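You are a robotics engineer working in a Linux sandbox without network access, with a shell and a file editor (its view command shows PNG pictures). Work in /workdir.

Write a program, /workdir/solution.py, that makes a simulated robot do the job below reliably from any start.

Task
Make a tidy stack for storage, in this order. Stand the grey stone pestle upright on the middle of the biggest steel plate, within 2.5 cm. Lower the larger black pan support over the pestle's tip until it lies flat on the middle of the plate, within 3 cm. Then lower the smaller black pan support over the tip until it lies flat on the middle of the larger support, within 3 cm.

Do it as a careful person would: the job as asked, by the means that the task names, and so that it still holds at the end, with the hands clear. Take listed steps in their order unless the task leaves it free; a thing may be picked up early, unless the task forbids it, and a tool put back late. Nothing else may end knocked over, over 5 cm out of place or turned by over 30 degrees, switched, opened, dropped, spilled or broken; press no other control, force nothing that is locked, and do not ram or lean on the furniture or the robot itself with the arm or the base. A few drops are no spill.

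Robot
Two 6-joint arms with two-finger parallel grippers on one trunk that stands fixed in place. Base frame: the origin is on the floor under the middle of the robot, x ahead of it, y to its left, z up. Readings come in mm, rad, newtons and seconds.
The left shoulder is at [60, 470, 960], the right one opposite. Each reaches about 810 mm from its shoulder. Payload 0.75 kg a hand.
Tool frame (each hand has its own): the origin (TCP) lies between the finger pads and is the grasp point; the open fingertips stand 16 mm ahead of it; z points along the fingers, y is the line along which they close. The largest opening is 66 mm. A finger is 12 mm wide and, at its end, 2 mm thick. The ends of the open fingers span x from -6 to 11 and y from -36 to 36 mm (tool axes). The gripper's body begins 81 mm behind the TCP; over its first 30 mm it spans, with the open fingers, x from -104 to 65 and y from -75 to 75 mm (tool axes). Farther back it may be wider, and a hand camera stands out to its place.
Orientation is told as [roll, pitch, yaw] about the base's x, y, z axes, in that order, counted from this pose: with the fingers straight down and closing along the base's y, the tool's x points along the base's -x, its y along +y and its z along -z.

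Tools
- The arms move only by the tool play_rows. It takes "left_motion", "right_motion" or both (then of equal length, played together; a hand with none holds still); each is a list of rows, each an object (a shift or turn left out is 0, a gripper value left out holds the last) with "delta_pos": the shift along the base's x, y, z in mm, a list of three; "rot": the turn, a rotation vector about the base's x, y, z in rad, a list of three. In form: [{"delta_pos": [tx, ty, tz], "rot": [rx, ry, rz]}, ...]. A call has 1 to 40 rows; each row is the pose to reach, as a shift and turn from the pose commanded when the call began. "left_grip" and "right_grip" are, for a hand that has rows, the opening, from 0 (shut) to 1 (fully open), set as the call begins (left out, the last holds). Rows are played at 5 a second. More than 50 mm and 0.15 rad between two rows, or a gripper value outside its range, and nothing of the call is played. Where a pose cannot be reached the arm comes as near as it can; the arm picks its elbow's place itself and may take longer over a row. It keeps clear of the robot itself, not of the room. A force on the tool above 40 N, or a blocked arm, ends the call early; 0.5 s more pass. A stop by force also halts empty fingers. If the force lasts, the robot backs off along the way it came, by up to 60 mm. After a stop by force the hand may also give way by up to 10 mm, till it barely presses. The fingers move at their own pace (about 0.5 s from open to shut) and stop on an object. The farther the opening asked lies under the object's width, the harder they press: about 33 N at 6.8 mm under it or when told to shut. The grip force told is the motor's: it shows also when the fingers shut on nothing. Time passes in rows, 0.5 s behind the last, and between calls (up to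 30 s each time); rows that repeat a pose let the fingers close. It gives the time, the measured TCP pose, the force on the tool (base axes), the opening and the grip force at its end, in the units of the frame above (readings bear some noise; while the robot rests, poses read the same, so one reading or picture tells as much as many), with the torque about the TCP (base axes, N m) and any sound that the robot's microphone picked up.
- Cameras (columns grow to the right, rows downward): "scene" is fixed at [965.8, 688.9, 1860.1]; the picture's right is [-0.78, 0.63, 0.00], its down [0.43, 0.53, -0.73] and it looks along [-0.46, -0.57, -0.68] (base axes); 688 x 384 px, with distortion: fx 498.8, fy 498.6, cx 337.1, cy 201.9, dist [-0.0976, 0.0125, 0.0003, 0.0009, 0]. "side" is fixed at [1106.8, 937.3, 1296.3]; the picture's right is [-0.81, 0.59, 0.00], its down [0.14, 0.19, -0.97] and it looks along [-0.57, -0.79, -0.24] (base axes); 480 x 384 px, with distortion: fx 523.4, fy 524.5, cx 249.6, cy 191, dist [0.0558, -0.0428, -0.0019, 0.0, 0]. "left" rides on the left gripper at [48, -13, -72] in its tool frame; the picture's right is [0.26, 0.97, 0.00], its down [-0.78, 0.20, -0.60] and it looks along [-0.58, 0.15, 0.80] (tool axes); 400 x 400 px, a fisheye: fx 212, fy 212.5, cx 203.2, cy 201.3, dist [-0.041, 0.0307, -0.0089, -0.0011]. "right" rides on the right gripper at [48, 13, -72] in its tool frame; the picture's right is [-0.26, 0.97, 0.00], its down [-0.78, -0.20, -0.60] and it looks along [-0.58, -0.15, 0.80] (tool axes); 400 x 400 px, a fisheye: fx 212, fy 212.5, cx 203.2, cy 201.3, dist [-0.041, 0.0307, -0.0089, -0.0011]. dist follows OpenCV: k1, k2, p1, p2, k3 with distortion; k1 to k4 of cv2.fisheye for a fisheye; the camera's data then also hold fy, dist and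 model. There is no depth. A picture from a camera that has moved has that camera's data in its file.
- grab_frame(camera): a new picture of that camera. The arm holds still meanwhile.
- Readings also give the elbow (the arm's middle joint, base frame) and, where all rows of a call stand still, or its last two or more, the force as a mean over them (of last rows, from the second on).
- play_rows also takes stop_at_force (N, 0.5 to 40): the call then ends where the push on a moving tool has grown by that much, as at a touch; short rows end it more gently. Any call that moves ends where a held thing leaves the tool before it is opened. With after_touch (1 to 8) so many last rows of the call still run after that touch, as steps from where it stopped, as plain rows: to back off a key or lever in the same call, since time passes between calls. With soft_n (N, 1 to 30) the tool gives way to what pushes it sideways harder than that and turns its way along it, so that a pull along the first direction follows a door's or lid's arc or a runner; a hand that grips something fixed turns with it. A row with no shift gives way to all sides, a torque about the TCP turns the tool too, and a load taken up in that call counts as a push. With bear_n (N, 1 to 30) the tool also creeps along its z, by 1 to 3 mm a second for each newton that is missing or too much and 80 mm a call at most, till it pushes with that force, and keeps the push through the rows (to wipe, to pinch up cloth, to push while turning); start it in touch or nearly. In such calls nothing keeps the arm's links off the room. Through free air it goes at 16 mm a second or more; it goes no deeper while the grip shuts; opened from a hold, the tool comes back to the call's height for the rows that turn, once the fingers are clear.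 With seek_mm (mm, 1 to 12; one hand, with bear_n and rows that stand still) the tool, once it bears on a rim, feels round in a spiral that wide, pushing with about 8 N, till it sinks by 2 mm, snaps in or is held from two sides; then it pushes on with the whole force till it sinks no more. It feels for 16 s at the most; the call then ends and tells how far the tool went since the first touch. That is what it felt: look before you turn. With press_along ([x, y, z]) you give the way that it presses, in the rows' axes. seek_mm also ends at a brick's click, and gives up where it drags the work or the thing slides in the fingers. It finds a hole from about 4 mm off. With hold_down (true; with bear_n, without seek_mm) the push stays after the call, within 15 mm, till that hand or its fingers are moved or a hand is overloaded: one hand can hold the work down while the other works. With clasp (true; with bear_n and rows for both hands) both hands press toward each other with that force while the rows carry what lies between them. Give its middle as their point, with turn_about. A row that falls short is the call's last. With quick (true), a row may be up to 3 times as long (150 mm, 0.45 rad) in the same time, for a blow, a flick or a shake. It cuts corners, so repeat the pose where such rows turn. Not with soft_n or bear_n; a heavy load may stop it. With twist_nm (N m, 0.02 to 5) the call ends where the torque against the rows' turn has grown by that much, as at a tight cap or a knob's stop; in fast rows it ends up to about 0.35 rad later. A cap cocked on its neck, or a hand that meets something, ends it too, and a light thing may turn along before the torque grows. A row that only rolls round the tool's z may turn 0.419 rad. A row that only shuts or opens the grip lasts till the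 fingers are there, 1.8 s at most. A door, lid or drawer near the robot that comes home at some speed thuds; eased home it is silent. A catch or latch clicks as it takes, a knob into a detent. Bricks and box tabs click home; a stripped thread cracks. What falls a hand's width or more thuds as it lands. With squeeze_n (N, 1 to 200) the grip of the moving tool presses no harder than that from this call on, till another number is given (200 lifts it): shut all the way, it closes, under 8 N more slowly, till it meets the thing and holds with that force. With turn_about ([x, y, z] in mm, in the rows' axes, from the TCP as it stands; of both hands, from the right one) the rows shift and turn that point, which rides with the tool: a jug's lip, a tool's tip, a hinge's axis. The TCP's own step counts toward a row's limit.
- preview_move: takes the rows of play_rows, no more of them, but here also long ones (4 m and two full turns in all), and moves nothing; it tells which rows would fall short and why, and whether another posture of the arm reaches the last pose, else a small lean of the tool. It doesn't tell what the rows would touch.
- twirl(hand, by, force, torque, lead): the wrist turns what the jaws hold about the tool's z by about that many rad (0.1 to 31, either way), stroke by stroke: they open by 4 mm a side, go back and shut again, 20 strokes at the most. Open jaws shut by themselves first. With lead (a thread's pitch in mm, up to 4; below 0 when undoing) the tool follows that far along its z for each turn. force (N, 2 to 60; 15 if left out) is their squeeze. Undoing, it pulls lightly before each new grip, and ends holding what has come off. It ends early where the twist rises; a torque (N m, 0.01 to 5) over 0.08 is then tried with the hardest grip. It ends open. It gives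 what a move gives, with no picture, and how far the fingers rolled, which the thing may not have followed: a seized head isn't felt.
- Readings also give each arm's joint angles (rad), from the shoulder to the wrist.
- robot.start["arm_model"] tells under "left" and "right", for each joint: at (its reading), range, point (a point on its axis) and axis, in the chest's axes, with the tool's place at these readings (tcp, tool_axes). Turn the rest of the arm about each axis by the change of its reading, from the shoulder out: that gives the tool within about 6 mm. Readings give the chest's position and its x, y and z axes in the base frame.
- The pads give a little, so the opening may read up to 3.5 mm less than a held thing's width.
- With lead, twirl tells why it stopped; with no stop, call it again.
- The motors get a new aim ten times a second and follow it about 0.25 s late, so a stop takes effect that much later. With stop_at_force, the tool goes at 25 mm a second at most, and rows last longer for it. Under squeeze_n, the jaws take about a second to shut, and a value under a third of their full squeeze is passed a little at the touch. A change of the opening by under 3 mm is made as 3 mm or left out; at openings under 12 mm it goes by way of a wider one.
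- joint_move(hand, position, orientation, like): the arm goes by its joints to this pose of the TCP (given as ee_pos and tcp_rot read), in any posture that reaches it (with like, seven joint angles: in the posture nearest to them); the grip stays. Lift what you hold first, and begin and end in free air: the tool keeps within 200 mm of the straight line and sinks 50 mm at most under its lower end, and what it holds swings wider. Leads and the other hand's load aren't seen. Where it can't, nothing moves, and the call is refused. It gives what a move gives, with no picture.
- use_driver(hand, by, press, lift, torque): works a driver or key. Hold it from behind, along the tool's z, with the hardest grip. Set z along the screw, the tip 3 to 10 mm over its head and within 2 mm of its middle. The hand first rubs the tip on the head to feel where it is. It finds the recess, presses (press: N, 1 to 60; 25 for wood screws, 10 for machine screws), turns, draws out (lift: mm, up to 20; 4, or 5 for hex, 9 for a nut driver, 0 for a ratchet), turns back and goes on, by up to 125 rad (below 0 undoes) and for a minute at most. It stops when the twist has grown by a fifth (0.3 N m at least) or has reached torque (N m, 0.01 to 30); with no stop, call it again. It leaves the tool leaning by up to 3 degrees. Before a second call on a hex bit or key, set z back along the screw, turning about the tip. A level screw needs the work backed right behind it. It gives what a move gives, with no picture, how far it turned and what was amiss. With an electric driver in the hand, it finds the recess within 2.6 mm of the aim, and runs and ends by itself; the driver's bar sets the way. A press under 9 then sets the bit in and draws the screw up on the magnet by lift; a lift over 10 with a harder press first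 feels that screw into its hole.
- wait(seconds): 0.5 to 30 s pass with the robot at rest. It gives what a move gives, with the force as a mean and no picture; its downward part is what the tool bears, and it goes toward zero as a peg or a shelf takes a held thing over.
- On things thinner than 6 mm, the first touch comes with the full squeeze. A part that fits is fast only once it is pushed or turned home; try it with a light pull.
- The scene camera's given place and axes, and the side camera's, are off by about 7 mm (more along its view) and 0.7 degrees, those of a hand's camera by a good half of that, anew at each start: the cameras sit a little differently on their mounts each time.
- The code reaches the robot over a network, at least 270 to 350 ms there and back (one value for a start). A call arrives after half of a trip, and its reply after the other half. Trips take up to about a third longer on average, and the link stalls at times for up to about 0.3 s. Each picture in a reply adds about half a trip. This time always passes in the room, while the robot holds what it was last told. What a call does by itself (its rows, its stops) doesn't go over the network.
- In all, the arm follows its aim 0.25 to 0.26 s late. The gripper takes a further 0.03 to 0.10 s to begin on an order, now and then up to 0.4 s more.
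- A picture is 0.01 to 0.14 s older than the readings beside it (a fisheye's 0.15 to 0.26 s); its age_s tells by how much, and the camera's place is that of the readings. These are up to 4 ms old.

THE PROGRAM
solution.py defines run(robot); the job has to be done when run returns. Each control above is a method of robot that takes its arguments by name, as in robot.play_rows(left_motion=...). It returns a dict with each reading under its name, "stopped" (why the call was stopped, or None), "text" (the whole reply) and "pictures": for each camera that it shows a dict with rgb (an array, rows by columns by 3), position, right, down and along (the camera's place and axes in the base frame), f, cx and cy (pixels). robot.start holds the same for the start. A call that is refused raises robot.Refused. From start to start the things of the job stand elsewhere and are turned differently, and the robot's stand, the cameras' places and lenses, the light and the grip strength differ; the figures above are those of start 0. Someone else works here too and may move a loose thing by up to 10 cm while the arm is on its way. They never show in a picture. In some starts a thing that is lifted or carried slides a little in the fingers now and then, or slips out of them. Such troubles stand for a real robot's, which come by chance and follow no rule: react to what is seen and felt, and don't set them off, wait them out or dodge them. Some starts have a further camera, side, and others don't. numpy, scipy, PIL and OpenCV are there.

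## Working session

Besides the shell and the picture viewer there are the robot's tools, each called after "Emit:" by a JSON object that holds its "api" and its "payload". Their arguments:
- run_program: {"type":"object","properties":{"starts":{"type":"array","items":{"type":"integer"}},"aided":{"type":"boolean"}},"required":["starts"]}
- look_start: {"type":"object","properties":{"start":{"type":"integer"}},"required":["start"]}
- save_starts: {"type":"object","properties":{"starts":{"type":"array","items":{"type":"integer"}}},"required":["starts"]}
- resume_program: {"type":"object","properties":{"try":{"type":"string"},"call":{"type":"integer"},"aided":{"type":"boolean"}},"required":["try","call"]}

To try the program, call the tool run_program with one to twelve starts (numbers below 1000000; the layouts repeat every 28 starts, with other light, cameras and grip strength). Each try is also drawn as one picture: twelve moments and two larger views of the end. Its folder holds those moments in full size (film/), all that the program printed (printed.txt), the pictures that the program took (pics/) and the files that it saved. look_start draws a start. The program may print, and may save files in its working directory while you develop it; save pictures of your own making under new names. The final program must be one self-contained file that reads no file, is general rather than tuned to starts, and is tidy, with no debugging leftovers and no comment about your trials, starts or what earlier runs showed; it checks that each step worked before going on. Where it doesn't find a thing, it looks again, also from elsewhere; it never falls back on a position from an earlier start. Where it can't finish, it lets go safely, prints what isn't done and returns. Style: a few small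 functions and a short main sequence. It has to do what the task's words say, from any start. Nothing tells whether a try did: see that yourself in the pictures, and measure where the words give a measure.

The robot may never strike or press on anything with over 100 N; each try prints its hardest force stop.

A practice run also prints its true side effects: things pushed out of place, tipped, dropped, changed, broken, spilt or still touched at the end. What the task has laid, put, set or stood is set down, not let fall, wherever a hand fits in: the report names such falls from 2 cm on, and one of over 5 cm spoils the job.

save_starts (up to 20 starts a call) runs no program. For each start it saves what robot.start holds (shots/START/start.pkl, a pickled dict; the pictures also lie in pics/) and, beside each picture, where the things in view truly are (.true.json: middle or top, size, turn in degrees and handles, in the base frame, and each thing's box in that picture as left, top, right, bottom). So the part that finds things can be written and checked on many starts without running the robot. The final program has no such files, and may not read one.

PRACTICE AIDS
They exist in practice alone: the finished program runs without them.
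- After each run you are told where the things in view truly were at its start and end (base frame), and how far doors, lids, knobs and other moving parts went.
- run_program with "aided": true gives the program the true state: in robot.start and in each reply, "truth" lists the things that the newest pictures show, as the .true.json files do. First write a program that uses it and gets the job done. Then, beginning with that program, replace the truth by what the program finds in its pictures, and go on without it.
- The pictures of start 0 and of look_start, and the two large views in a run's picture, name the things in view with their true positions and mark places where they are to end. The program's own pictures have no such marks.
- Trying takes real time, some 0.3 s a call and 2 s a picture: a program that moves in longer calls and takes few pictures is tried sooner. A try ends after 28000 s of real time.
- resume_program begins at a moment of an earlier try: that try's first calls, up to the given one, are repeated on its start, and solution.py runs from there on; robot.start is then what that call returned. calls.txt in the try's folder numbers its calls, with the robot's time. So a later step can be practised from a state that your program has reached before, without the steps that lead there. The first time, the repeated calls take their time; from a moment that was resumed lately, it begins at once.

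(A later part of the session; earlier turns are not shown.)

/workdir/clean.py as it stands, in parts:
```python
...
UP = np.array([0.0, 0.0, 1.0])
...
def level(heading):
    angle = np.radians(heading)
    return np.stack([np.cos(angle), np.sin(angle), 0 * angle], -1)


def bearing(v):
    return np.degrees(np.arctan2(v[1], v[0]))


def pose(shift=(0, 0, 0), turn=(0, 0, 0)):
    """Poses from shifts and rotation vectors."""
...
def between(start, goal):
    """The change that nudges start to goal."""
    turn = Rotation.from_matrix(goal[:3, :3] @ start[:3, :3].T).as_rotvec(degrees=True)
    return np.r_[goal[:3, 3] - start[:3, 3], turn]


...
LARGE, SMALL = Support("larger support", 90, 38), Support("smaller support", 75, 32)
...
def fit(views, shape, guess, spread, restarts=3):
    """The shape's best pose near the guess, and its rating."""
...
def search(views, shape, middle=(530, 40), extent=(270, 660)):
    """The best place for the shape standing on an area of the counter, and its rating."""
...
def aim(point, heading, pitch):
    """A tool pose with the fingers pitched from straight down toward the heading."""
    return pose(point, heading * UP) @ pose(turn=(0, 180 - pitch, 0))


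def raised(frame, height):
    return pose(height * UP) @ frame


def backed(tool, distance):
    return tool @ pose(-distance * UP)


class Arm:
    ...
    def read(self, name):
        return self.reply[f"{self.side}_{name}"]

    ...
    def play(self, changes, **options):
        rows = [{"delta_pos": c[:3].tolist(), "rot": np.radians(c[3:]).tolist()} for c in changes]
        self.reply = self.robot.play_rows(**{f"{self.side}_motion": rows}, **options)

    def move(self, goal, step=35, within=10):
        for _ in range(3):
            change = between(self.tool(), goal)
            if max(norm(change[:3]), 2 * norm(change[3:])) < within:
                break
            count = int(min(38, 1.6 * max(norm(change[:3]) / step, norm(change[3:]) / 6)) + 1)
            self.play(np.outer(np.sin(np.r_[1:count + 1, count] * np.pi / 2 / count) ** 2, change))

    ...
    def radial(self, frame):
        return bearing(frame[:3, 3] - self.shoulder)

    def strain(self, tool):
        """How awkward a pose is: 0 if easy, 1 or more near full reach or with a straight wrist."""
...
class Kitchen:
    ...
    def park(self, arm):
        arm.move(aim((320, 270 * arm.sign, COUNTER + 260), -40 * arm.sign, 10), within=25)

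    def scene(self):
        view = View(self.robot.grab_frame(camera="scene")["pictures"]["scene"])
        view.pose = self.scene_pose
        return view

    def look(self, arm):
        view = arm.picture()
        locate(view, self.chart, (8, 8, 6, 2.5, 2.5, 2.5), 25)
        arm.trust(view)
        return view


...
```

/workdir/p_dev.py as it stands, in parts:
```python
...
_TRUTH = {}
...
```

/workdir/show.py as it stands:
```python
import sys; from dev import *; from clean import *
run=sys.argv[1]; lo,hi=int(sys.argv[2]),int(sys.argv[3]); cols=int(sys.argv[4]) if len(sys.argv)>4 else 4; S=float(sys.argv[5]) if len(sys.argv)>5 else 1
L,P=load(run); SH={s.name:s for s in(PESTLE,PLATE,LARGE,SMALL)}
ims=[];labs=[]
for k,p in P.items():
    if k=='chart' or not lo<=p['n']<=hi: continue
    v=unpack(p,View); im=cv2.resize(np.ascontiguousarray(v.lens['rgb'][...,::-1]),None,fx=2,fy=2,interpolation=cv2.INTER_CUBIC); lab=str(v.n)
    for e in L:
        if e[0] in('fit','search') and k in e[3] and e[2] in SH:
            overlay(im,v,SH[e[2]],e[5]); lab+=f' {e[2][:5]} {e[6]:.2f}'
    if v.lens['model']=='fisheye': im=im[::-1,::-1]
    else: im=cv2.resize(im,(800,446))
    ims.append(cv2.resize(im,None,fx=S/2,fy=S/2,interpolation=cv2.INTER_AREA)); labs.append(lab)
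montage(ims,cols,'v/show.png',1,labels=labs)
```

View /workdir/v/a.png

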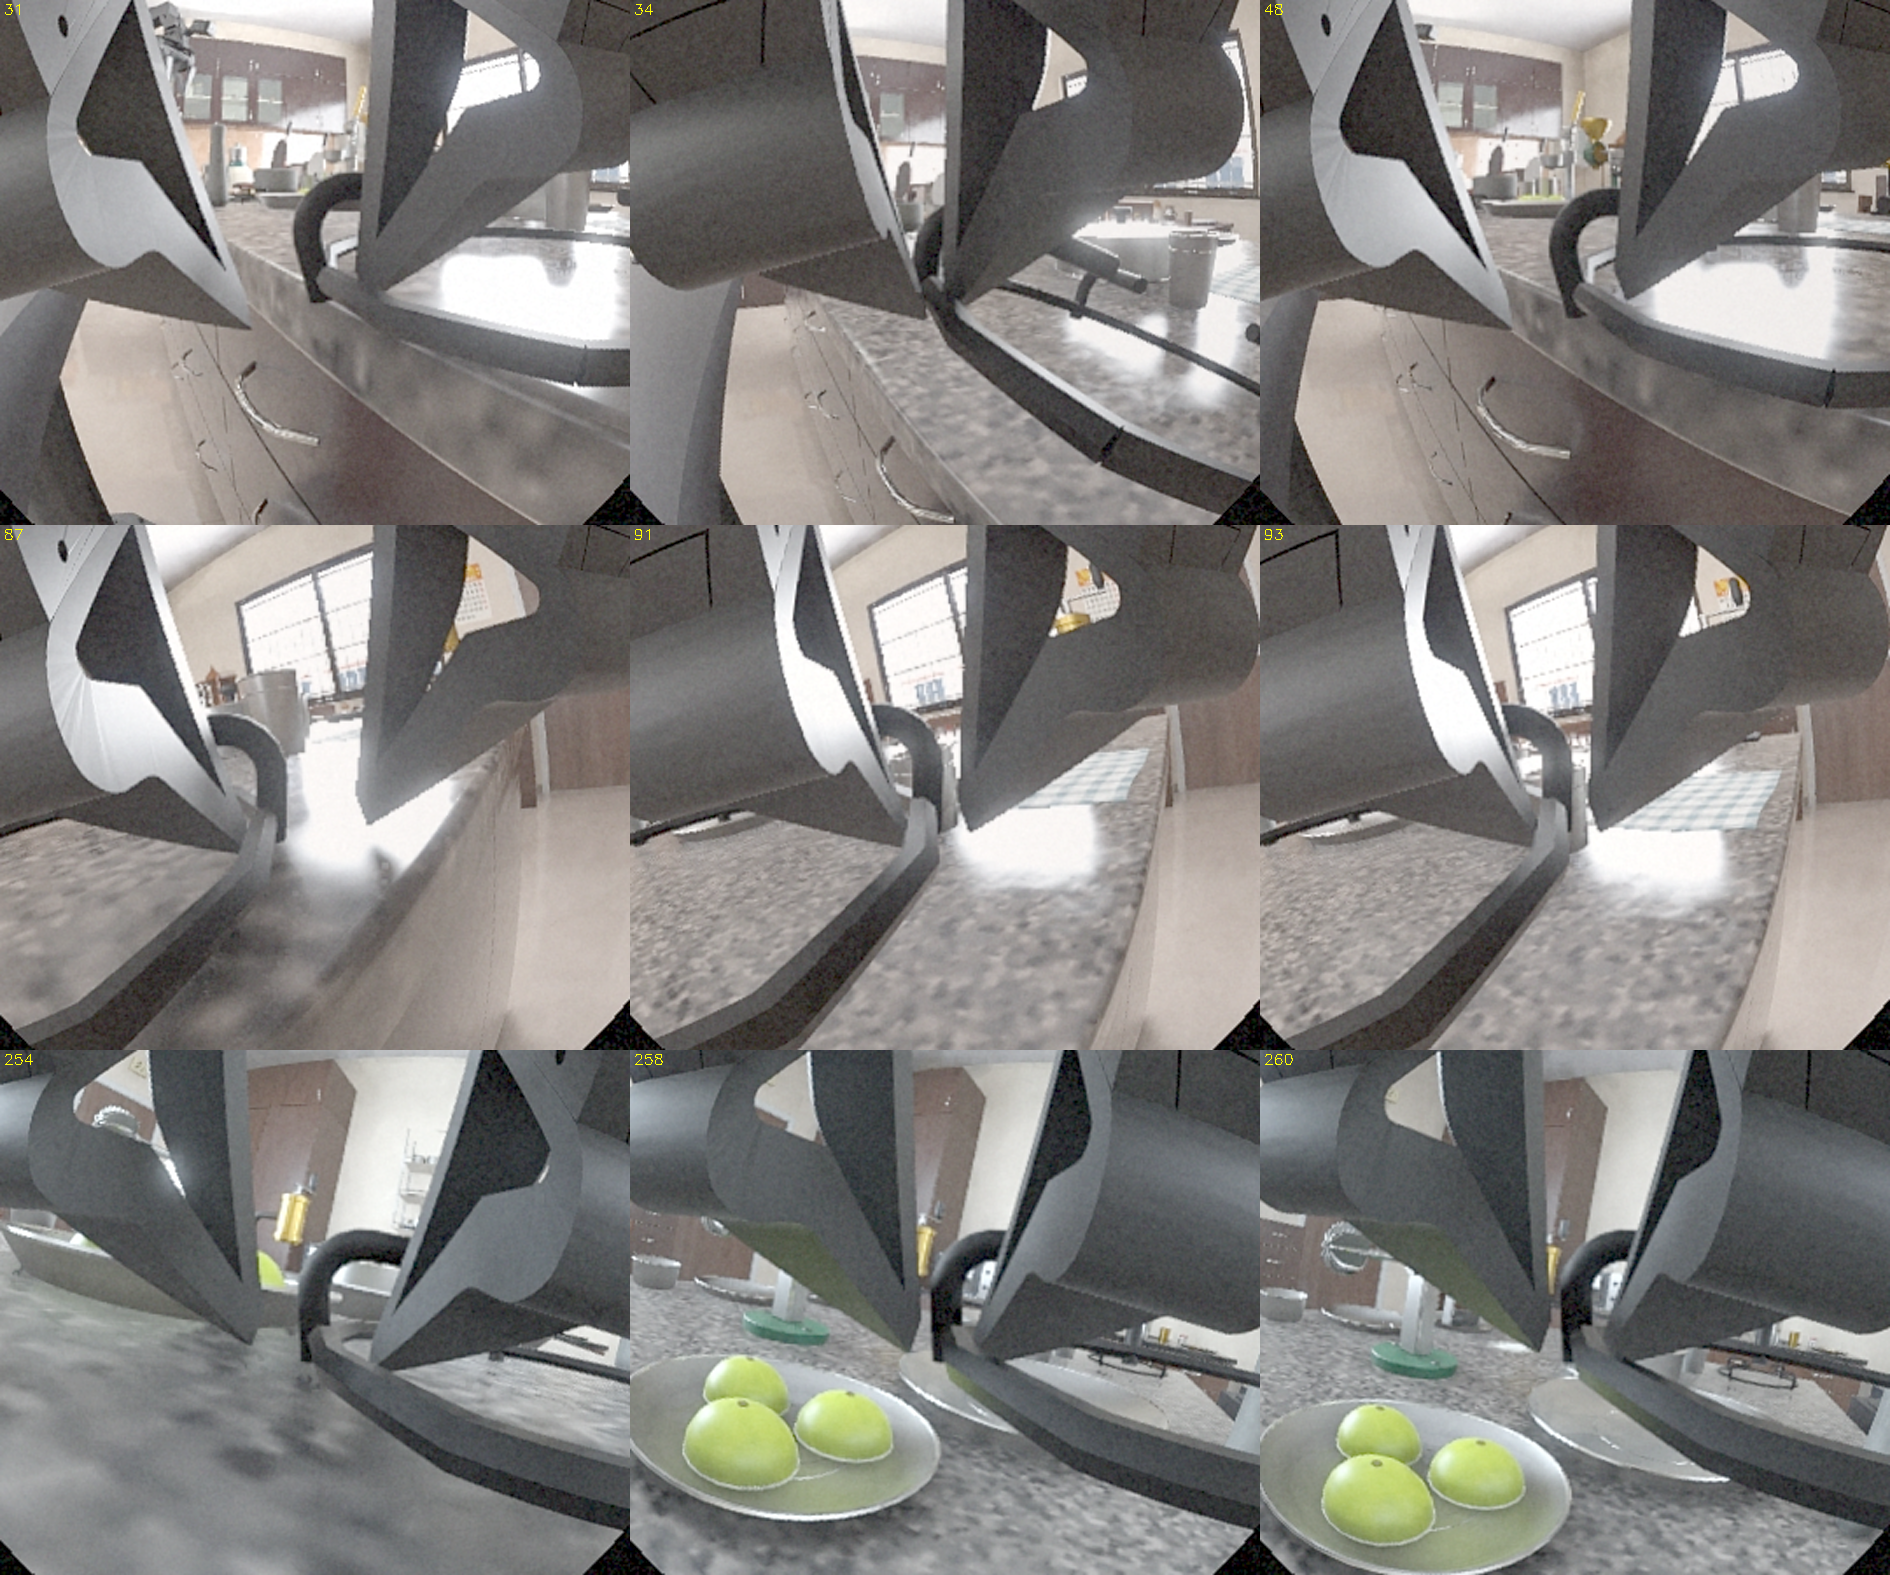

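```bash
cd /workdir && python3 show.py 010 250 260 2 2.2; grep -n "search\|fit " runs/010*/printed.txt | tail -32 | cut -c1-190
```

```text
201:      fit larger support r=0.17 at [ 364.5 -464.8  859.2] tilt [-0. -0.] yaw 93 moved [-10.3 -12.8  -1.1  -0.   -0.    4.9]  | true[372.0, -459.0, 878.0] tilt 0 yaw -138.0 err [-7.5 -5.8
202:      search larger support r=0.03 at [ 277.7 -391.2  860. ] tilt [0. 0.] yaw 27   | true[372.0, -459.0, 878.0] tilt 0 yaw -138.0 err [-94.3  67.8   0.5]
206:      fit larger support r=0.02 at [ 268.4 -389.2  859.8] tilt [-0.  0.] yaw 27 moved [-9.3  2.1 -0.3 -0.  -0.  -0.1]  | true[372.0, -459.0, 878.0] tilt 0 yaw -138.0 err [-103.6   69.8  
207:      search larger support r=0.37 at [ 374.6 -455.5  860.5] tilt [-0. -0.] yaw 87   | true[372.0, -459.0, 878.0] tilt 0 yaw -138.0 err [2.6 3.5 1. ]
211:      fit larger support r=0.12 at [ 363.7 -465.1  859.8] tilt [-0.  0.] yaw 88 moved [-10.9  -9.6  -0.6  -0.   -0.    1.2]  | true[372.0, -459.0, 878.0] tilt 0 yaw -138.0 err [-8.3 -6.1
212:      search larger support r=0.34 at [ 372.4 -459.4  857.1] tilt [-0.  0.] yaw 177   | true[372.0, -459.0, 878.0] tilt 0 yaw -138.0 err [ 0.4 -0.4 -2.4]
217:      fit larger support r=0.03 at [ 373.6 -463.6  857.1] tilt [0. 0.] yaw 171 moved [ 1.2 -4.1 -0.  -0.   0.  -6.2]  | true[435.0, -412.0, 878.0] tilt 0 yaw -92.0 err [-61.4 -51.6  -2.4
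218:      search larger support r=0.37 at [ 435.4 -409.6  859.9] tilt [0. 0.] yaw 132   | true[435.0, -412.0, 878.0] tilt 0 yaw -92.0 err [0.4 2.4 0.4]
223:      fit larger support r=0.12 at [ 440.5 -412.2  859.2] tilt [0. 0.] yaw 136 moved [ 5.1 -2.6 -0.6  0.   0.   4.1]  | true[463.0, -424.0, 878.0] tilt 0 yaw -94.0 err [-22.5  11.8  -0.3
224:      search larger support r=0.37 at [ 464.4 -421.2  859.7] tilt [-0. -0.] yaw 41   | true[463.0, -424.0, 878.0] tilt 0 yaw -94.0 err [1.4 2.8 0.2]
230:      fit larger support r=0.10 at [ 470.5 -417.8  953.6] tilt [-7.2 -0.7] yaw 37 moved [ 3.   1.9  1.2  1.4 -6.2 -4.4]  | true[463.0, -424.0, 878.0] tilt 0 yaw -94.0 err [ 5.2  5.9 94. 
235:      fit larger support r=0.39 at [ 466.4 -419.8  859.1] tilt [ 0. -0.] yaw 40 moved [ 2.   1.4 -0.6  0.   0.  -0.8]  | true[463.0, -424.0, 878.0] tilt 0 yaw -94.0 err [ 3.4  4.2 -0.4]
239:      fit larger support r=0.28 at [ 466.4 -420.2  859.3] tilt [ 0. -0.] yaw 39 moved [ 0.  -0.3  0.2 -0.   0.  -0.8]  | true[463.0, -424.0, 878.0] tilt 0 yaw -94.0 err [ 3.4  3.8 -0.2]
243:      fit larger support r=0.24 at [ 467.5 -419.   859.3] tilt [ 0. -0.] yaw 42 moved [ 1.1  1.2  0.1 -0.   0.   3.3]  | true[465.0, -423.0, 878.0] tilt 0 yaw -93.0 err [ 2.5  4.  -0.2]
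250:      fit larger support r=0.09 at [ 471.3 -417.2  970.5] tilt [-8.7 -1.6] yaw 39 moved [-2.1 -0.6  3.3  2.6 -6.8 -2.6]  | true[477.0, -437.0, 934.0] tilt 36 yaw -93.0 err [-8.5 19.3 54.
260:      fit smaller support r=0.47 at [461.4 259.5 859.1] tilt [0. 0.] yaw 137 moved [ 1.  -1.6 -0.2 -0.  -0.  -0.9]  | true[461.0, 263.0, 878.0] tilt 0 yaw 3.0 err [ 0.4 -3.5 -0.4]
264:      fit smaller support r=0.38 at [462.  259.6 859.6] tilt [ 0. -0.] yaw 137 moved [ 0.5  0.1  0.5  0.   0.  -0. ]  | true[461.0, 263.0, 878.0] tilt 0 yaw 3.0 err [ 1.  -3.4  0.1]
267:      fit smaller support r=0.29 at [460.8 259.8 859.9] tilt [ 0. -0.] yaw 137 moved [-1.2  0.2  0.3  0.  -0.   0.1]  | true[461.0, 263.0, 878.0] tilt 0 yaw 3.0 err [-0.2 -3.2  0.4]
270:      fit smaller support r=0.26 at [463.6 257.2 859.4] tilt [0. 0.] yaw 135 moved [ 2.8 -2.6 -0.4 -0.   0.  -2.1]  | true[464.0, 260.0, 878.0] tilt 0 yaw 0.0 err [-0.4 -2.8 -0.1]
277:      fit smaller support r=0.14 at [472.4 254.  963.2] tilt [-13.5 -11. ] yaw 133 moved [  2.6  -4.5  -0.1  11.4 -10.5  -1.4]  | true[475.0, 265.0, 958.0] tilt 21 yaw -7.0 err [ -6.9 -1
284:      fit smaller support r=0.40 at [465.  260.2 859.8] tilt [ 0. -0.] yaw 126 moved [ 1.4  2.9  0.4  0.   0.  -8.8]  | true[464.0, 263.0, 878.0] tilt 0 yaw -8.0 err [ 1.  -2.8  0.3]
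288:      fit smaller support r=0.34 at [464.6 259.5 859.9] tilt [ 0. -0.] yaw 127 moved [-0.4 -0.7  0.   0.   0.   0.3]  | true[464.0, 263.0, 878.0] tilt 0 yaw -8.0 err [ 0.6 -3.5  0.4]
291:      fit smaller support r=0.28 at [467.4 254.7 860. ] tilt [ 0. -0.] yaw 123 moved [ 2.8 -4.8  0.1  0.  -0.  -3.9]  | true[468.0, 258.0, 878.0] tilt 0 yaw -12.0 err [-0.6 -3.3  0.5]
297:      fit smaller support r=0.12 at [474.8 256.2 926.7] tilt [-1.8  1.2] yaw 120 moved [ 5.5 -0.1 -5.2 -1.9 -2.5 -3.2]  | true[476.0, 256.0, 878.0] tilt 0 yaw -14.0 err [-1.8  0.6 67.2]
302:      fit smaller support r=0.41 at [475.9 252.5 859.8] tilt [-0. -0.] yaw 120 moved [ 8.5 -2.2 -0.2 -0.  -0.  -2.4]  | true[476.0, 256.0, 878.0] tilt 0 yaw -14.0 err [-0.1 -3.5  0.3]
306:      fit smaller support r=0.31 at [476.1 252.1 859.7] tilt [0. 0.] yaw 120 moved [ 0.2 -0.3 -0.  -0.   0.  -0.3]  | true[476.0, 256.0, 878.0] tilt 0 yaw -14.0 err [ 0.1 -3.9  0.2]
310:      fit smaller support r=0.25 at [476.5 251.  859.4] tilt [0. 0.] yaw 120 moved [ 0.3 -1.2 -0.3 -0.   0.  -0.4]  | true[477.0, 254.0, 878.0] tilt 0 yaw -16.0 err [-0.5 -3.  -0.1]
317:      fit smaller support r=0.10 at [484.8 250.4 979. ] tilt [-5.1 -6.9] yaw 124 moved [ 3.6 -2.1 17.5  6.3 -2.9  4.1]  | true[486.0, 258.0, 964.0] tilt 15 yaw -23.0 err [-2.8 -9.9 33.3]
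325:      fit smaller support r=0.37 at [474.5 253.2 859.5] tilt [0. 0.] yaw 109 moved [ -2.    2.2   0.1  -0.    0.  -10.3]  | true[475.0, 257.0, 878.0] tilt 0 yaw -25.0 err [-0.5 -3.8  0. 
329:      fit smaller support r=0.27 at [473.7 253.4 859.7] tilt [ 0. -0.] yaw 110 moved [-0.8  0.2  0.2  0.  -0.   0.5]  | true[475.0, 257.0, 878.0] tilt 0 yaw -25.0 err [-1.3 -3.6  0.2]
332:      fit smaller support r=0.24 at [474.7 252.8 859.9] tilt [ 0. -0.] yaw 110 moved [ 1.  -0.6  0.2  0.   0.   0.6]  | true[475.0, 255.0, 878.0] tilt 0 yaw -26.0 err [-0.3 -2.2  0.4]
339:      fit smaller support r=0.24 at [483.9 248.8 963.2] tilt [-2.6 -0.1] yaw 105 moved [ 4.1 -4.1 -1.   0.2  0.  -5.7]  | true[480.0, 255.0, 983.0] tilt 3 yaw -27.0 err [ 3.1 -6.2 -1.4]
```

View /workdir/v/show.png

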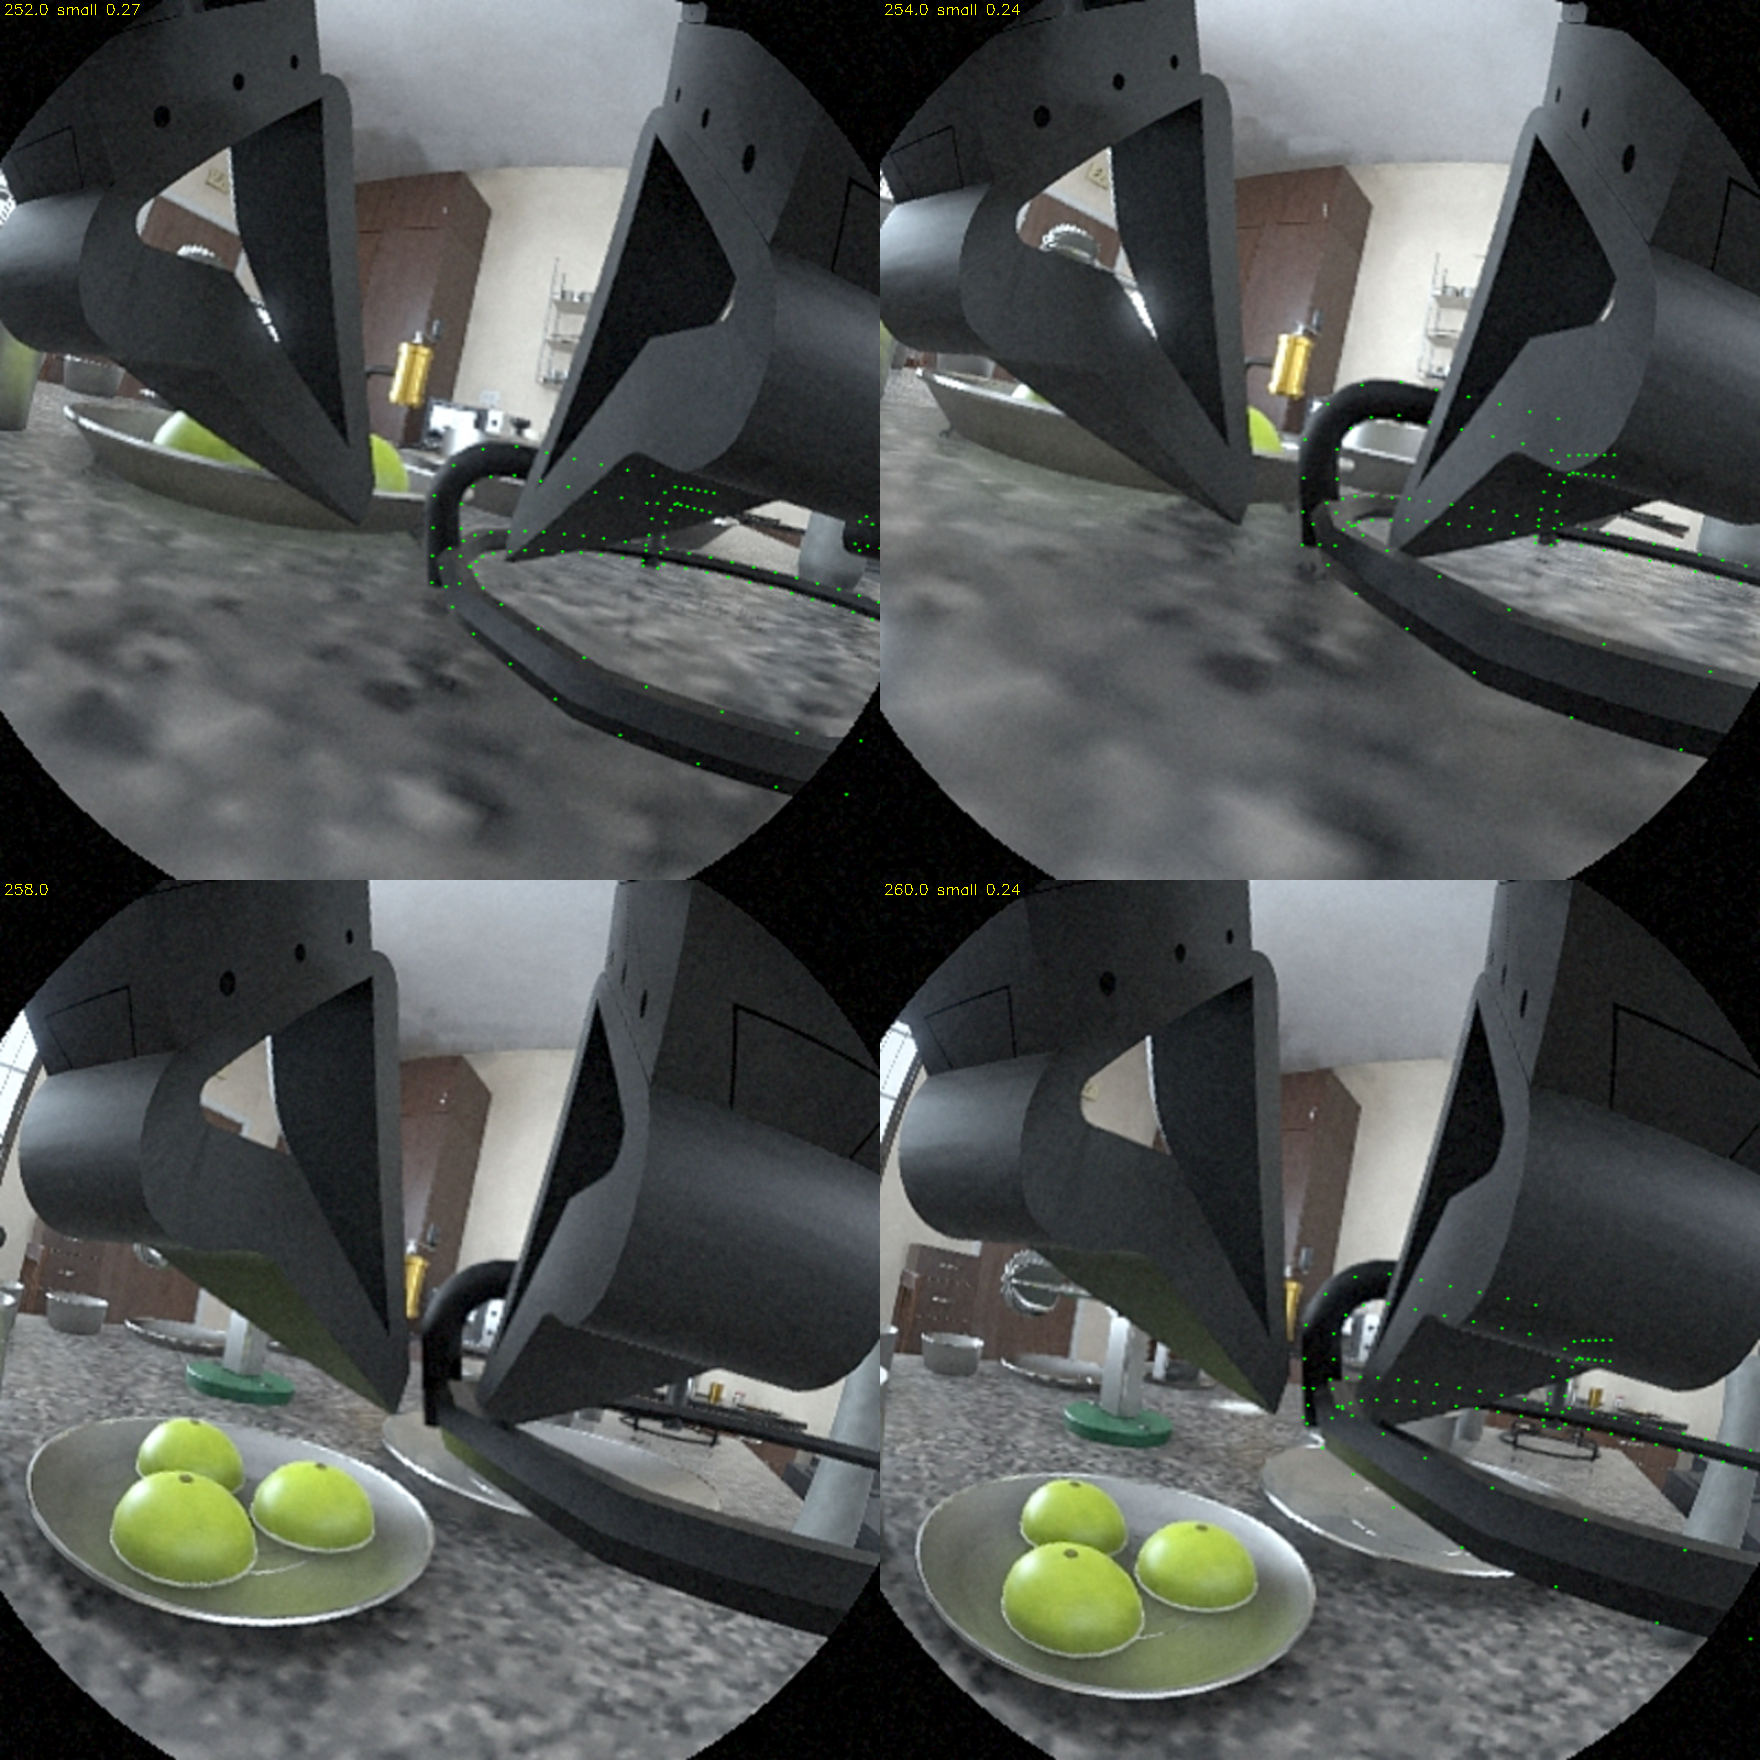

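```bash
cd /workdir && cat > x3.py <<'EOF'


def track(k, arm, thing):
    view, old = k.look(arm), k.places[thing]
    frame, rating = fit([view], thing, old, (4, 4, 0.5, 0, 0, 4))
    if rating < 0.17:
        frame, rating = search([view, k.scene()], thing, old[:2, 3], (130, 130))
        turns = frame @ pose(turn=np.outer([0, 90, 180, 270], UP))
        frame = min(turns, key=lambda f: norm(between(old, f)[3:]))
    k.places[thing] = frame
    return norm(between(old, frame)[:3])


def side_grip(thing, azimuth, hand, pitch, lean, t0, h0):
    """Radial pinch on the upright."""
    return (pose(turn=azimuth * UP) @ pose((thing.radius + 2, 0, 15), (0, lean, 0)) @ aim((0, hand * t0, h0 - 15), 90 * hand, pitch))


def pick(k, thing, *a):
    options = []
    for arm, azimuth, hand in itertools.product(k.arms, range(0, 360, 90), (1, -1)):
        tool = k.places[thing] @ side_grip(thing, azimuth, hand, *a)
        swing = (bearing(tool[:3, 2]) - arm.radial(tool) + 180) % 360 - 180
        options.append((arm.strain(tool) + ((swing + 20 * arm.sign) / 70) ** 2, arm, azimuth, hand))
    return min(options, key=lambda o: o[0])[1:]


def run(robot):
    k = Kitchen(robot)
    V = [(50, 0, -4, 19), (50, 0, -4, 21), (50, 0, -4, 23), (50, 0, -4, 25), (50, 0, -9, 19), (50, 0, -12, 19), (55, 0, -3, 19), (55, 0, -3, 22), (55, 0, -3, 25), (45, 0, -5, 20), (45, 0, -5, 23), (50, -7, -3, 20), (50, -7, -3, 23), (50, -7, -3, 26), (50, 0, -2, 16)]
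    for thing, variants in ((LARGE, V), (SMALL, V[6:9] + V[11:14])):
        places = k.places
        arm, azimuth, hand = pick(k, thing, *variants[0])
        arm.move(raised(backed(places[thing] @ side_grip(thing, azimuth, hand, *variants[0]), 110), 30))
        arm.grip(0.45)
        track(k, arm, thing)
        home = places[thing]
        for a in variants:
            grip = side_grip(thing, azimuth, hand, *a)
            while True:
                arm.move(backed(places[thing] @ grip, 100), 30, 15)
                if track(k, arm, thing) < 10: break
            arm.move(backed(places[thing] @ grip, 45), 20, 3)
            track(k, arm, thing)
            arm.move(backed(places[thing] @ grip, 15), 15, 2)
            before = places[thing]
            arm.move(places[thing] @ grip, 10, 1.5)
            track(k, arm, thing)
            def rel(frame):
                got = (inv(frame) @ arm.tool())[:3, 3]
                return np.r_[got[:3] @ level(azimuth) - thing.radius, got[:3] @ level(azimuth + 90 * hand), got[2]]
            got0, got = rel(before), rel(places[thing])
            arm.grip(0)
            low = arm.tool(); w = arm.read('width')
            arm.move(raised(low, 85), 15, 30)
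            view = k.look(arm)
            t1 = _TRUTH[thing.name][0]
            arm.play(np.outer([10, 25, 30, 15, 5, 0, 0], [0, 0.7, 1, 0, 0, 0]))
            view = k.look(arm)
            t = _TRUTH[thing.name][0]
            held, r = fit([view], thing, arm.tool() @ inv(low) @ places[thing], (3, 3, 3, 3, 3, 4))
            print('RESULT', thing.name, a, 'hand', hand, 'r,t,h', got0, got, rel(held), round(r, 2), 'tilt', t1['tilt'], t['tilt'], 'w', w, arm.read('width'))
            if t['tilt'] < 10 and arm.read('width') > 3:
                arm.move(raised(home @ inv(held) @ arm.tool(), 30), 12, 8)
                arm.move(raised(home @ inv(held) @ arm.tool(), 1), 12, 4); places[thing] = home
            elif arm.read('width') > 3: arm.move(raised(low, 1), 12, 4)
            arm.grip(0.45)
            arm.move(backed(arm.tool(), 100), 20, 30)
        k.park(arm)
EOF
cat clean.py x3.py p_dev.py > solution.py; python3 -c "import solution"
```

```text
(no output)
```

Emit:
{"api": "run_program", "payload": {"starts": [0], "aided": true}}

```text
start 0: the program ran to its end; ended at 759 s after 437 calls; force stops 3, the hardest at 40 N; side effects: mustard cup tipped; mustard cup was pushed out of place; something was spilt; picture: runs/011_start0/film.png
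truly, at the start (base frame, mm): stone pestle middle [392.0, 122.0, 936.0], turned -16.0 degrees; steel dinner plate middle [570.0, 10.0, 872.0], turned 90.0 degrees; middle pan support middle [425.0, -334.0, 878.0], turned -90.0 degrees; near pan support middle [461.0, 263.0, 878.0], turned 3.0 degrees; fourth top prep drawer middle [440.0, 165.0, 717.0], slid to 0.0 (shut 0.0, open 290.0); sweet lime half middle [635.0, 205.0, 878.0], turned -90.0 degrees
truly, at the end (base frame, mm): stone pestle middle [392.0, 122.0, 936.0], turned -16.0 degrees; steel dinner plate middle [570.0, 10.0, 872.0], turned 90.0 degrees; middle pan support middle [384.0, -336.0, 878.0], turned -84.0 degrees; near pan support middle [442.0, 328.0, 878.0], turned -45.0 degrees; mustard seed tumbler middle [558.0, -308.0, 883.0], turned -121.0 degrees; fifth top prep drawer middle [440.0, -305.0, 717.0], slid to 0.0 (shut 0.0, open 290.0); sweet lime half middle [635.0, 205.0, 878.0], turned -90.0 degrees; sweet lime half middle [645.0, 270.0, 878.0], turned -90.0 degrees; spice box lid middle [705.0, -228.0, 932.0], turned -89.0 degrees; fruit plate middle [660.0, 235.0, 869.0], turned -90.0 degrees; round spice box middle [700.0, -230.0, 888.0], turned -90.0 degrees
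truly, parts that move: fourth top prep drawer slides from 0 (shut) to 290 (open) mm: 0 at the start, 0 to 0 on the way, 0 at the end; fifth top prep drawer slides from 0 (shut) to 290 (open) mm: 0 at the start, 0 to 0 on the way, 0 at the end; fifth middle prep drawer slides from 0 (shut) to 290 (open) mm: 0 at the start, 0 to 0 on the way, 0 at the end; coconut scraper crank turns from 0 (shut) to 360 (open) degrees: 0 at the start, 0 to 0 on the way, 0 at the end; coffee mill crank turns from 0 (shut) to 360 (open) degrees: 0 at the start, 0 to 0 on the way, 0 at the end
30.1 gf=0.0 q=[   8.   61.   64. -119.]    
[424] t=730.0 left n=2 d=[0.1 1.6 0.8] r=[-0.  -0.1 -0.1] -> [545.8, 247.6, 891.2] F=[2.3, 0.0, 3.2] w=30.1 gf=0.1 q=[   8.   61.   64. -119.]    
   [425] locate n=0 [0. 0. 0. 0. 0. 0.] cam z=33
      fit smaller support r=0.18 at [464.5 239.  860.2] tilt [0. 0.] yaw 85 moved [ 0.2 -5.2  0.7  0.   0.  -1.5]  | true[465.0, 241.0, 878.0] tilt 0 yaw -53.0 err [-0.5 -2.   0.7]
[426] t=732.8 left n=4 d=[0. 0. 0.] r=[0. 0. 0.] -> [545.4, 247.7, 890.8] F=[-5.7, -1.1, 3.1] w=14.3 gf=33.0 q=[   8.   61.   64. -118.] {'left_grip': 0}   
[427] t=735.8 left n=11 d=[ 0.  0. 85.] r=[0. 0. 0.] -> [544.1, 248.7, 947.8] F=[-0.1, -1.4, -11.5] w=6.6 gf=32.8 q=[   8.   56.   70. -109.]    
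   [428] locate n=81 [-0.3  0.3 -1.3  0.  -0.2  0.4] cam z=90
[429] t=739.0 left n=7 d=[0. 0. 0.] r=[0. 0. 0.] -> [548.1, 251.1, 971.6] F=[10.4, 0.3, 3.4] w=6.3 gf=32.9 q=[   7.   56.   71. -107.]    
   [430] locate n=133 [ 0.5 -0.4  0.1  0.   0.1  0. ] cam z=113
      fit smaller support r=0.10 at [467.9 244.1 941.5] tilt [0.2 4.2] yaw 87 moved [-0.4  1.3  2.5 -4.6  0.8  2.7]  | true[477.0, 246.0, 917.0] tilt 34 yaw -58.0 err [-9.  -0.6 42.9]
RESULT smaller support (50, -7, -3, 26) hand -1 r,t,h [ 0.4 -1.4 24.5] [-0.4 -8.5 23.8] [-0.2 -2.  21.8] 0.1 tilt 22 34 w 14.3 6.3
[431] t=742.7 left n=12 d=[ -3.6  -3.3 -78.5] r=[-0.4  0.5  0.2] -> [546.7, 247.5, 936.8] F=[-0.2, -1.0, -0.6] w=0.0 gf=25.8 q=[   8.   58.   67. -113.]  stopped in row 6 (left hand): the held thing left the tool; the commanded pose is now the measured one  
[432] t=745.0 left n=7 d=[ -2.2   0.3 -43.7] r=[0.1 1.1 0.2] -> [549.3, 244.4, 921.2] F=[8.2, 0.5, 16.2] w=0.0 gf=25.5 q=[   8.   62.   65. -118.]    
[433] t=746.8 left n=5 d=[ -4.8   3.4 -28.1] r=[ 1.8  2.7 -0.6] -> [548.8, 243.9, 918.1] F=[-19.2, 2.6, 28.7] w=0.0 gf=25.7 q=[   8.   62.   65. -118.]    
[434] t=748.6 left n=4 d=[0. 0. 0.] r=[0. 0. 0.] -> [553.3, 245.4, 919.9] F=[-2.3, -0.2, 29.6] w=28.3 gf=0.0 q=[   7.   63.   65. -117.] {'left_grip': 0.45}   
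[435] t=751.5 left n=10 d=[-6.8 78.9 61. ] r=[0. 0. 0.] -> [534.1, 327.2, 918.9] F=[14.6, -1.9, -5.2] w=30.1 gf=0.1 q=[  -2.   54.   75. -116.]    
[436] t=753.7 left n=7 d=[12.4 -2.9 62. ] r=[-3.5 -5.3  2. ] -> [545.1, 326.5, 974.7] F=[-2.1, -0.5, -8.0] w=30.1 gf=0.0 q=[  -2.   57.   76. -114.]    
[437] t=758.4 left n=19 d=[-219.8  -49.4  153.9] r=[36.4 23.6 51.3] -> [329.0, 276.8, 1142.4] F=[-2.0, 2.8, -9.9] w=30.1 gf=0.0 q=[37. -2. 92. -5.]    
cpu 85.251563458
```

```bash
cd /workdir; grep RESULT runs/011*/printed.txt | cut -c1-190
```

```text
RESULT larger support (50, 0, -4, 19) hand 1 r,t,h [ 1.4 -4.5 19. ] [ 0.7 -6.9 18.4] [ 0.7 -5.3 10.4] 0.09 tilt 2 24 w 14.3 15.7
RESULT larger support (50, 0, -4, 21) hand 1 r,t,h [ 2.  -4.9 20.5] [ -0.4 -13.   20.3] [ -3.4 -12.9  23.4] 0.08 tilt 0 0 w 15.0 0.0
RESULT larger support (50, 0, -4, 23) hand 1 r,t,h [ 1.7 -3.8 23.3] [  0.9 -10.8  22.9] [ -2.4 -14.3  24.8] 0.08 tilt 0 0 w 14.3 0.0
RESULT larger support (50, 0, -4, 25) hand 1 r,t,h [ 2.3 -4.4 26. ] [  2.5 -11.   25.1] [ 2.3 -2.6 20. ] 0.1 tilt 0 0 w 14.3 0.0
RESULT larger support (50, 0, -9, 19) hand 1 r,t,h [  6.4 -17.8  32.7] [  6.9 -18.2  33. ] [ 6.3 -7.1 31.7] 0.07 tilt 0 0 w 11.5 0.0
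RESULT larger support (50, 0, -12, 19) hand 1 r,t,h [  5.7 -18.6  32.7] [  6.6 -16.7  32.8] [  7.4 -12.8  35.6] 0.06 tilt 0 0 w 12.9 0.0
RESULT larger support (55, 0, -3, 19) hand 1 r,t,h [ 2.4 -4.5 20.1] [ 2.3 -8.8 19.3] [ -1.  -19.2  14.5] 0.16 tilt 14 16 w 14.7 15.0
RESULT larger support (55, 0, -3, 22) hand 1 r,t,h [ 6.7 -9.1 36.5] [  6.  -19.8  36. ] [  8.4 -30.9  21.8] 0.11 tilt 0 0 w 0.0 0.0
RESULT larger support (55, 0, -3, 25) hand 1 r,t,h [ 5.2 -5.8 37.5] [  4.1 -20.   37.3] [  4.1 -26.8  39.5] 0.03 tilt 0 0 w 0.0 0.0
RESULT larger support (45, 0, -5, 20) hand 1 r,t,h [ 4.4 -3.3 27.2] [  3.2 -15.5  27.6] [  4.4 -17.9  24.7] 0.04 tilt 0 0 w 14.7 0.0
RESULT larger support (45, 0, -5, 23) hand 1 r,t,h [ 0.8 -5.5 24.3] [  1.2 -14.4  23.5] [  2.  -10.   25.7] 0.03 tilt 0 0 w 14.7 0.0
RESULT larger support (50, -7, -3, 20) hand 1 r,t,h [ 1.  -4.2 20.2] [ 0.2 -6.7 19.7] [ 0.5 -9.8  8. ] 0.13 tilt 25 25 w 16.8 15.0
RESULT larger support (50, -7, -3, 23) hand 1 r,t,h [ 0.5 -2.3 22.2] [ 1.4 -7.  22.2] [ -1.4 -14.9  14.4] 0.14 tilt 22 22 w 17.1 14.3
RESULT larger support (50, -7, -3, 26) hand 1 r,t,h [ 0.7 -1.9 28.2] [ -0.  -14.1  27.4] [ -0.7 -12.1  22.7] 0.05 tilt 0 0 w 15.4 0.0
RESULT larger support (50, 0, -2, 16) hand 1 r,t,h [-0.2 -4.2 18.3] [ 0.9 -3.  17.3] [ 3.2  5.2 17.7] 0.17 tilt 1 1 w 14.3 14.3
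RESULT smaller support (55, 0, -3, 19) hand -1 r,t,h [ 1.6 -3.1 20.2] [ 2.2  1.2 20.9] [ 1.1  6.  16.6] 0.16 tilt 16 15 w 14.3 14.3
RESULT smaller support (55, 0, -3, 22) hand -1 r,t,h [ 2.4 -2.6 22. ] [ 1.9 -8.8 21.8] [ 1.  -7.  20.9] 0.16 tilt 0 0 w 14.3 0.0
RESULT smaller support (55, 0, -3, 25) hand -1 r,t,h [ 2.6 -1.1 25.3] [ 2.5 -9.1 24.7] [  2.1 -15.3  19.2] 0.12 tilt 0 0 w 13.6 0.0
RESULT smaller support (50, -7, -3, 20) hand -1 r,t,h [ 2.1 -2.6 19.6] [ 1.9 -5.8 18.7] [ 3.7 -0.9 19.9] 0.11 tilt 8 10 w 16.8 14.3
RESULT smaller support (50, -7, -3, 23) hand -1 r,t,h [ 0.6 -2.6 22.4] [ 1.8 -7.2 22. ] [ 1.9 -4.  17.5] 0.07 tilt 0 0 w 15.4 0.0
RESULT smaller support (50, -7, -3, 26) hand -1 r,t,h [ 0.4 -1.4 24.5] [-0.4 -8.5 23.8] [-0.2 -2.  21.8] 0.1 tilt 22 34 w 14.3 6.3
```

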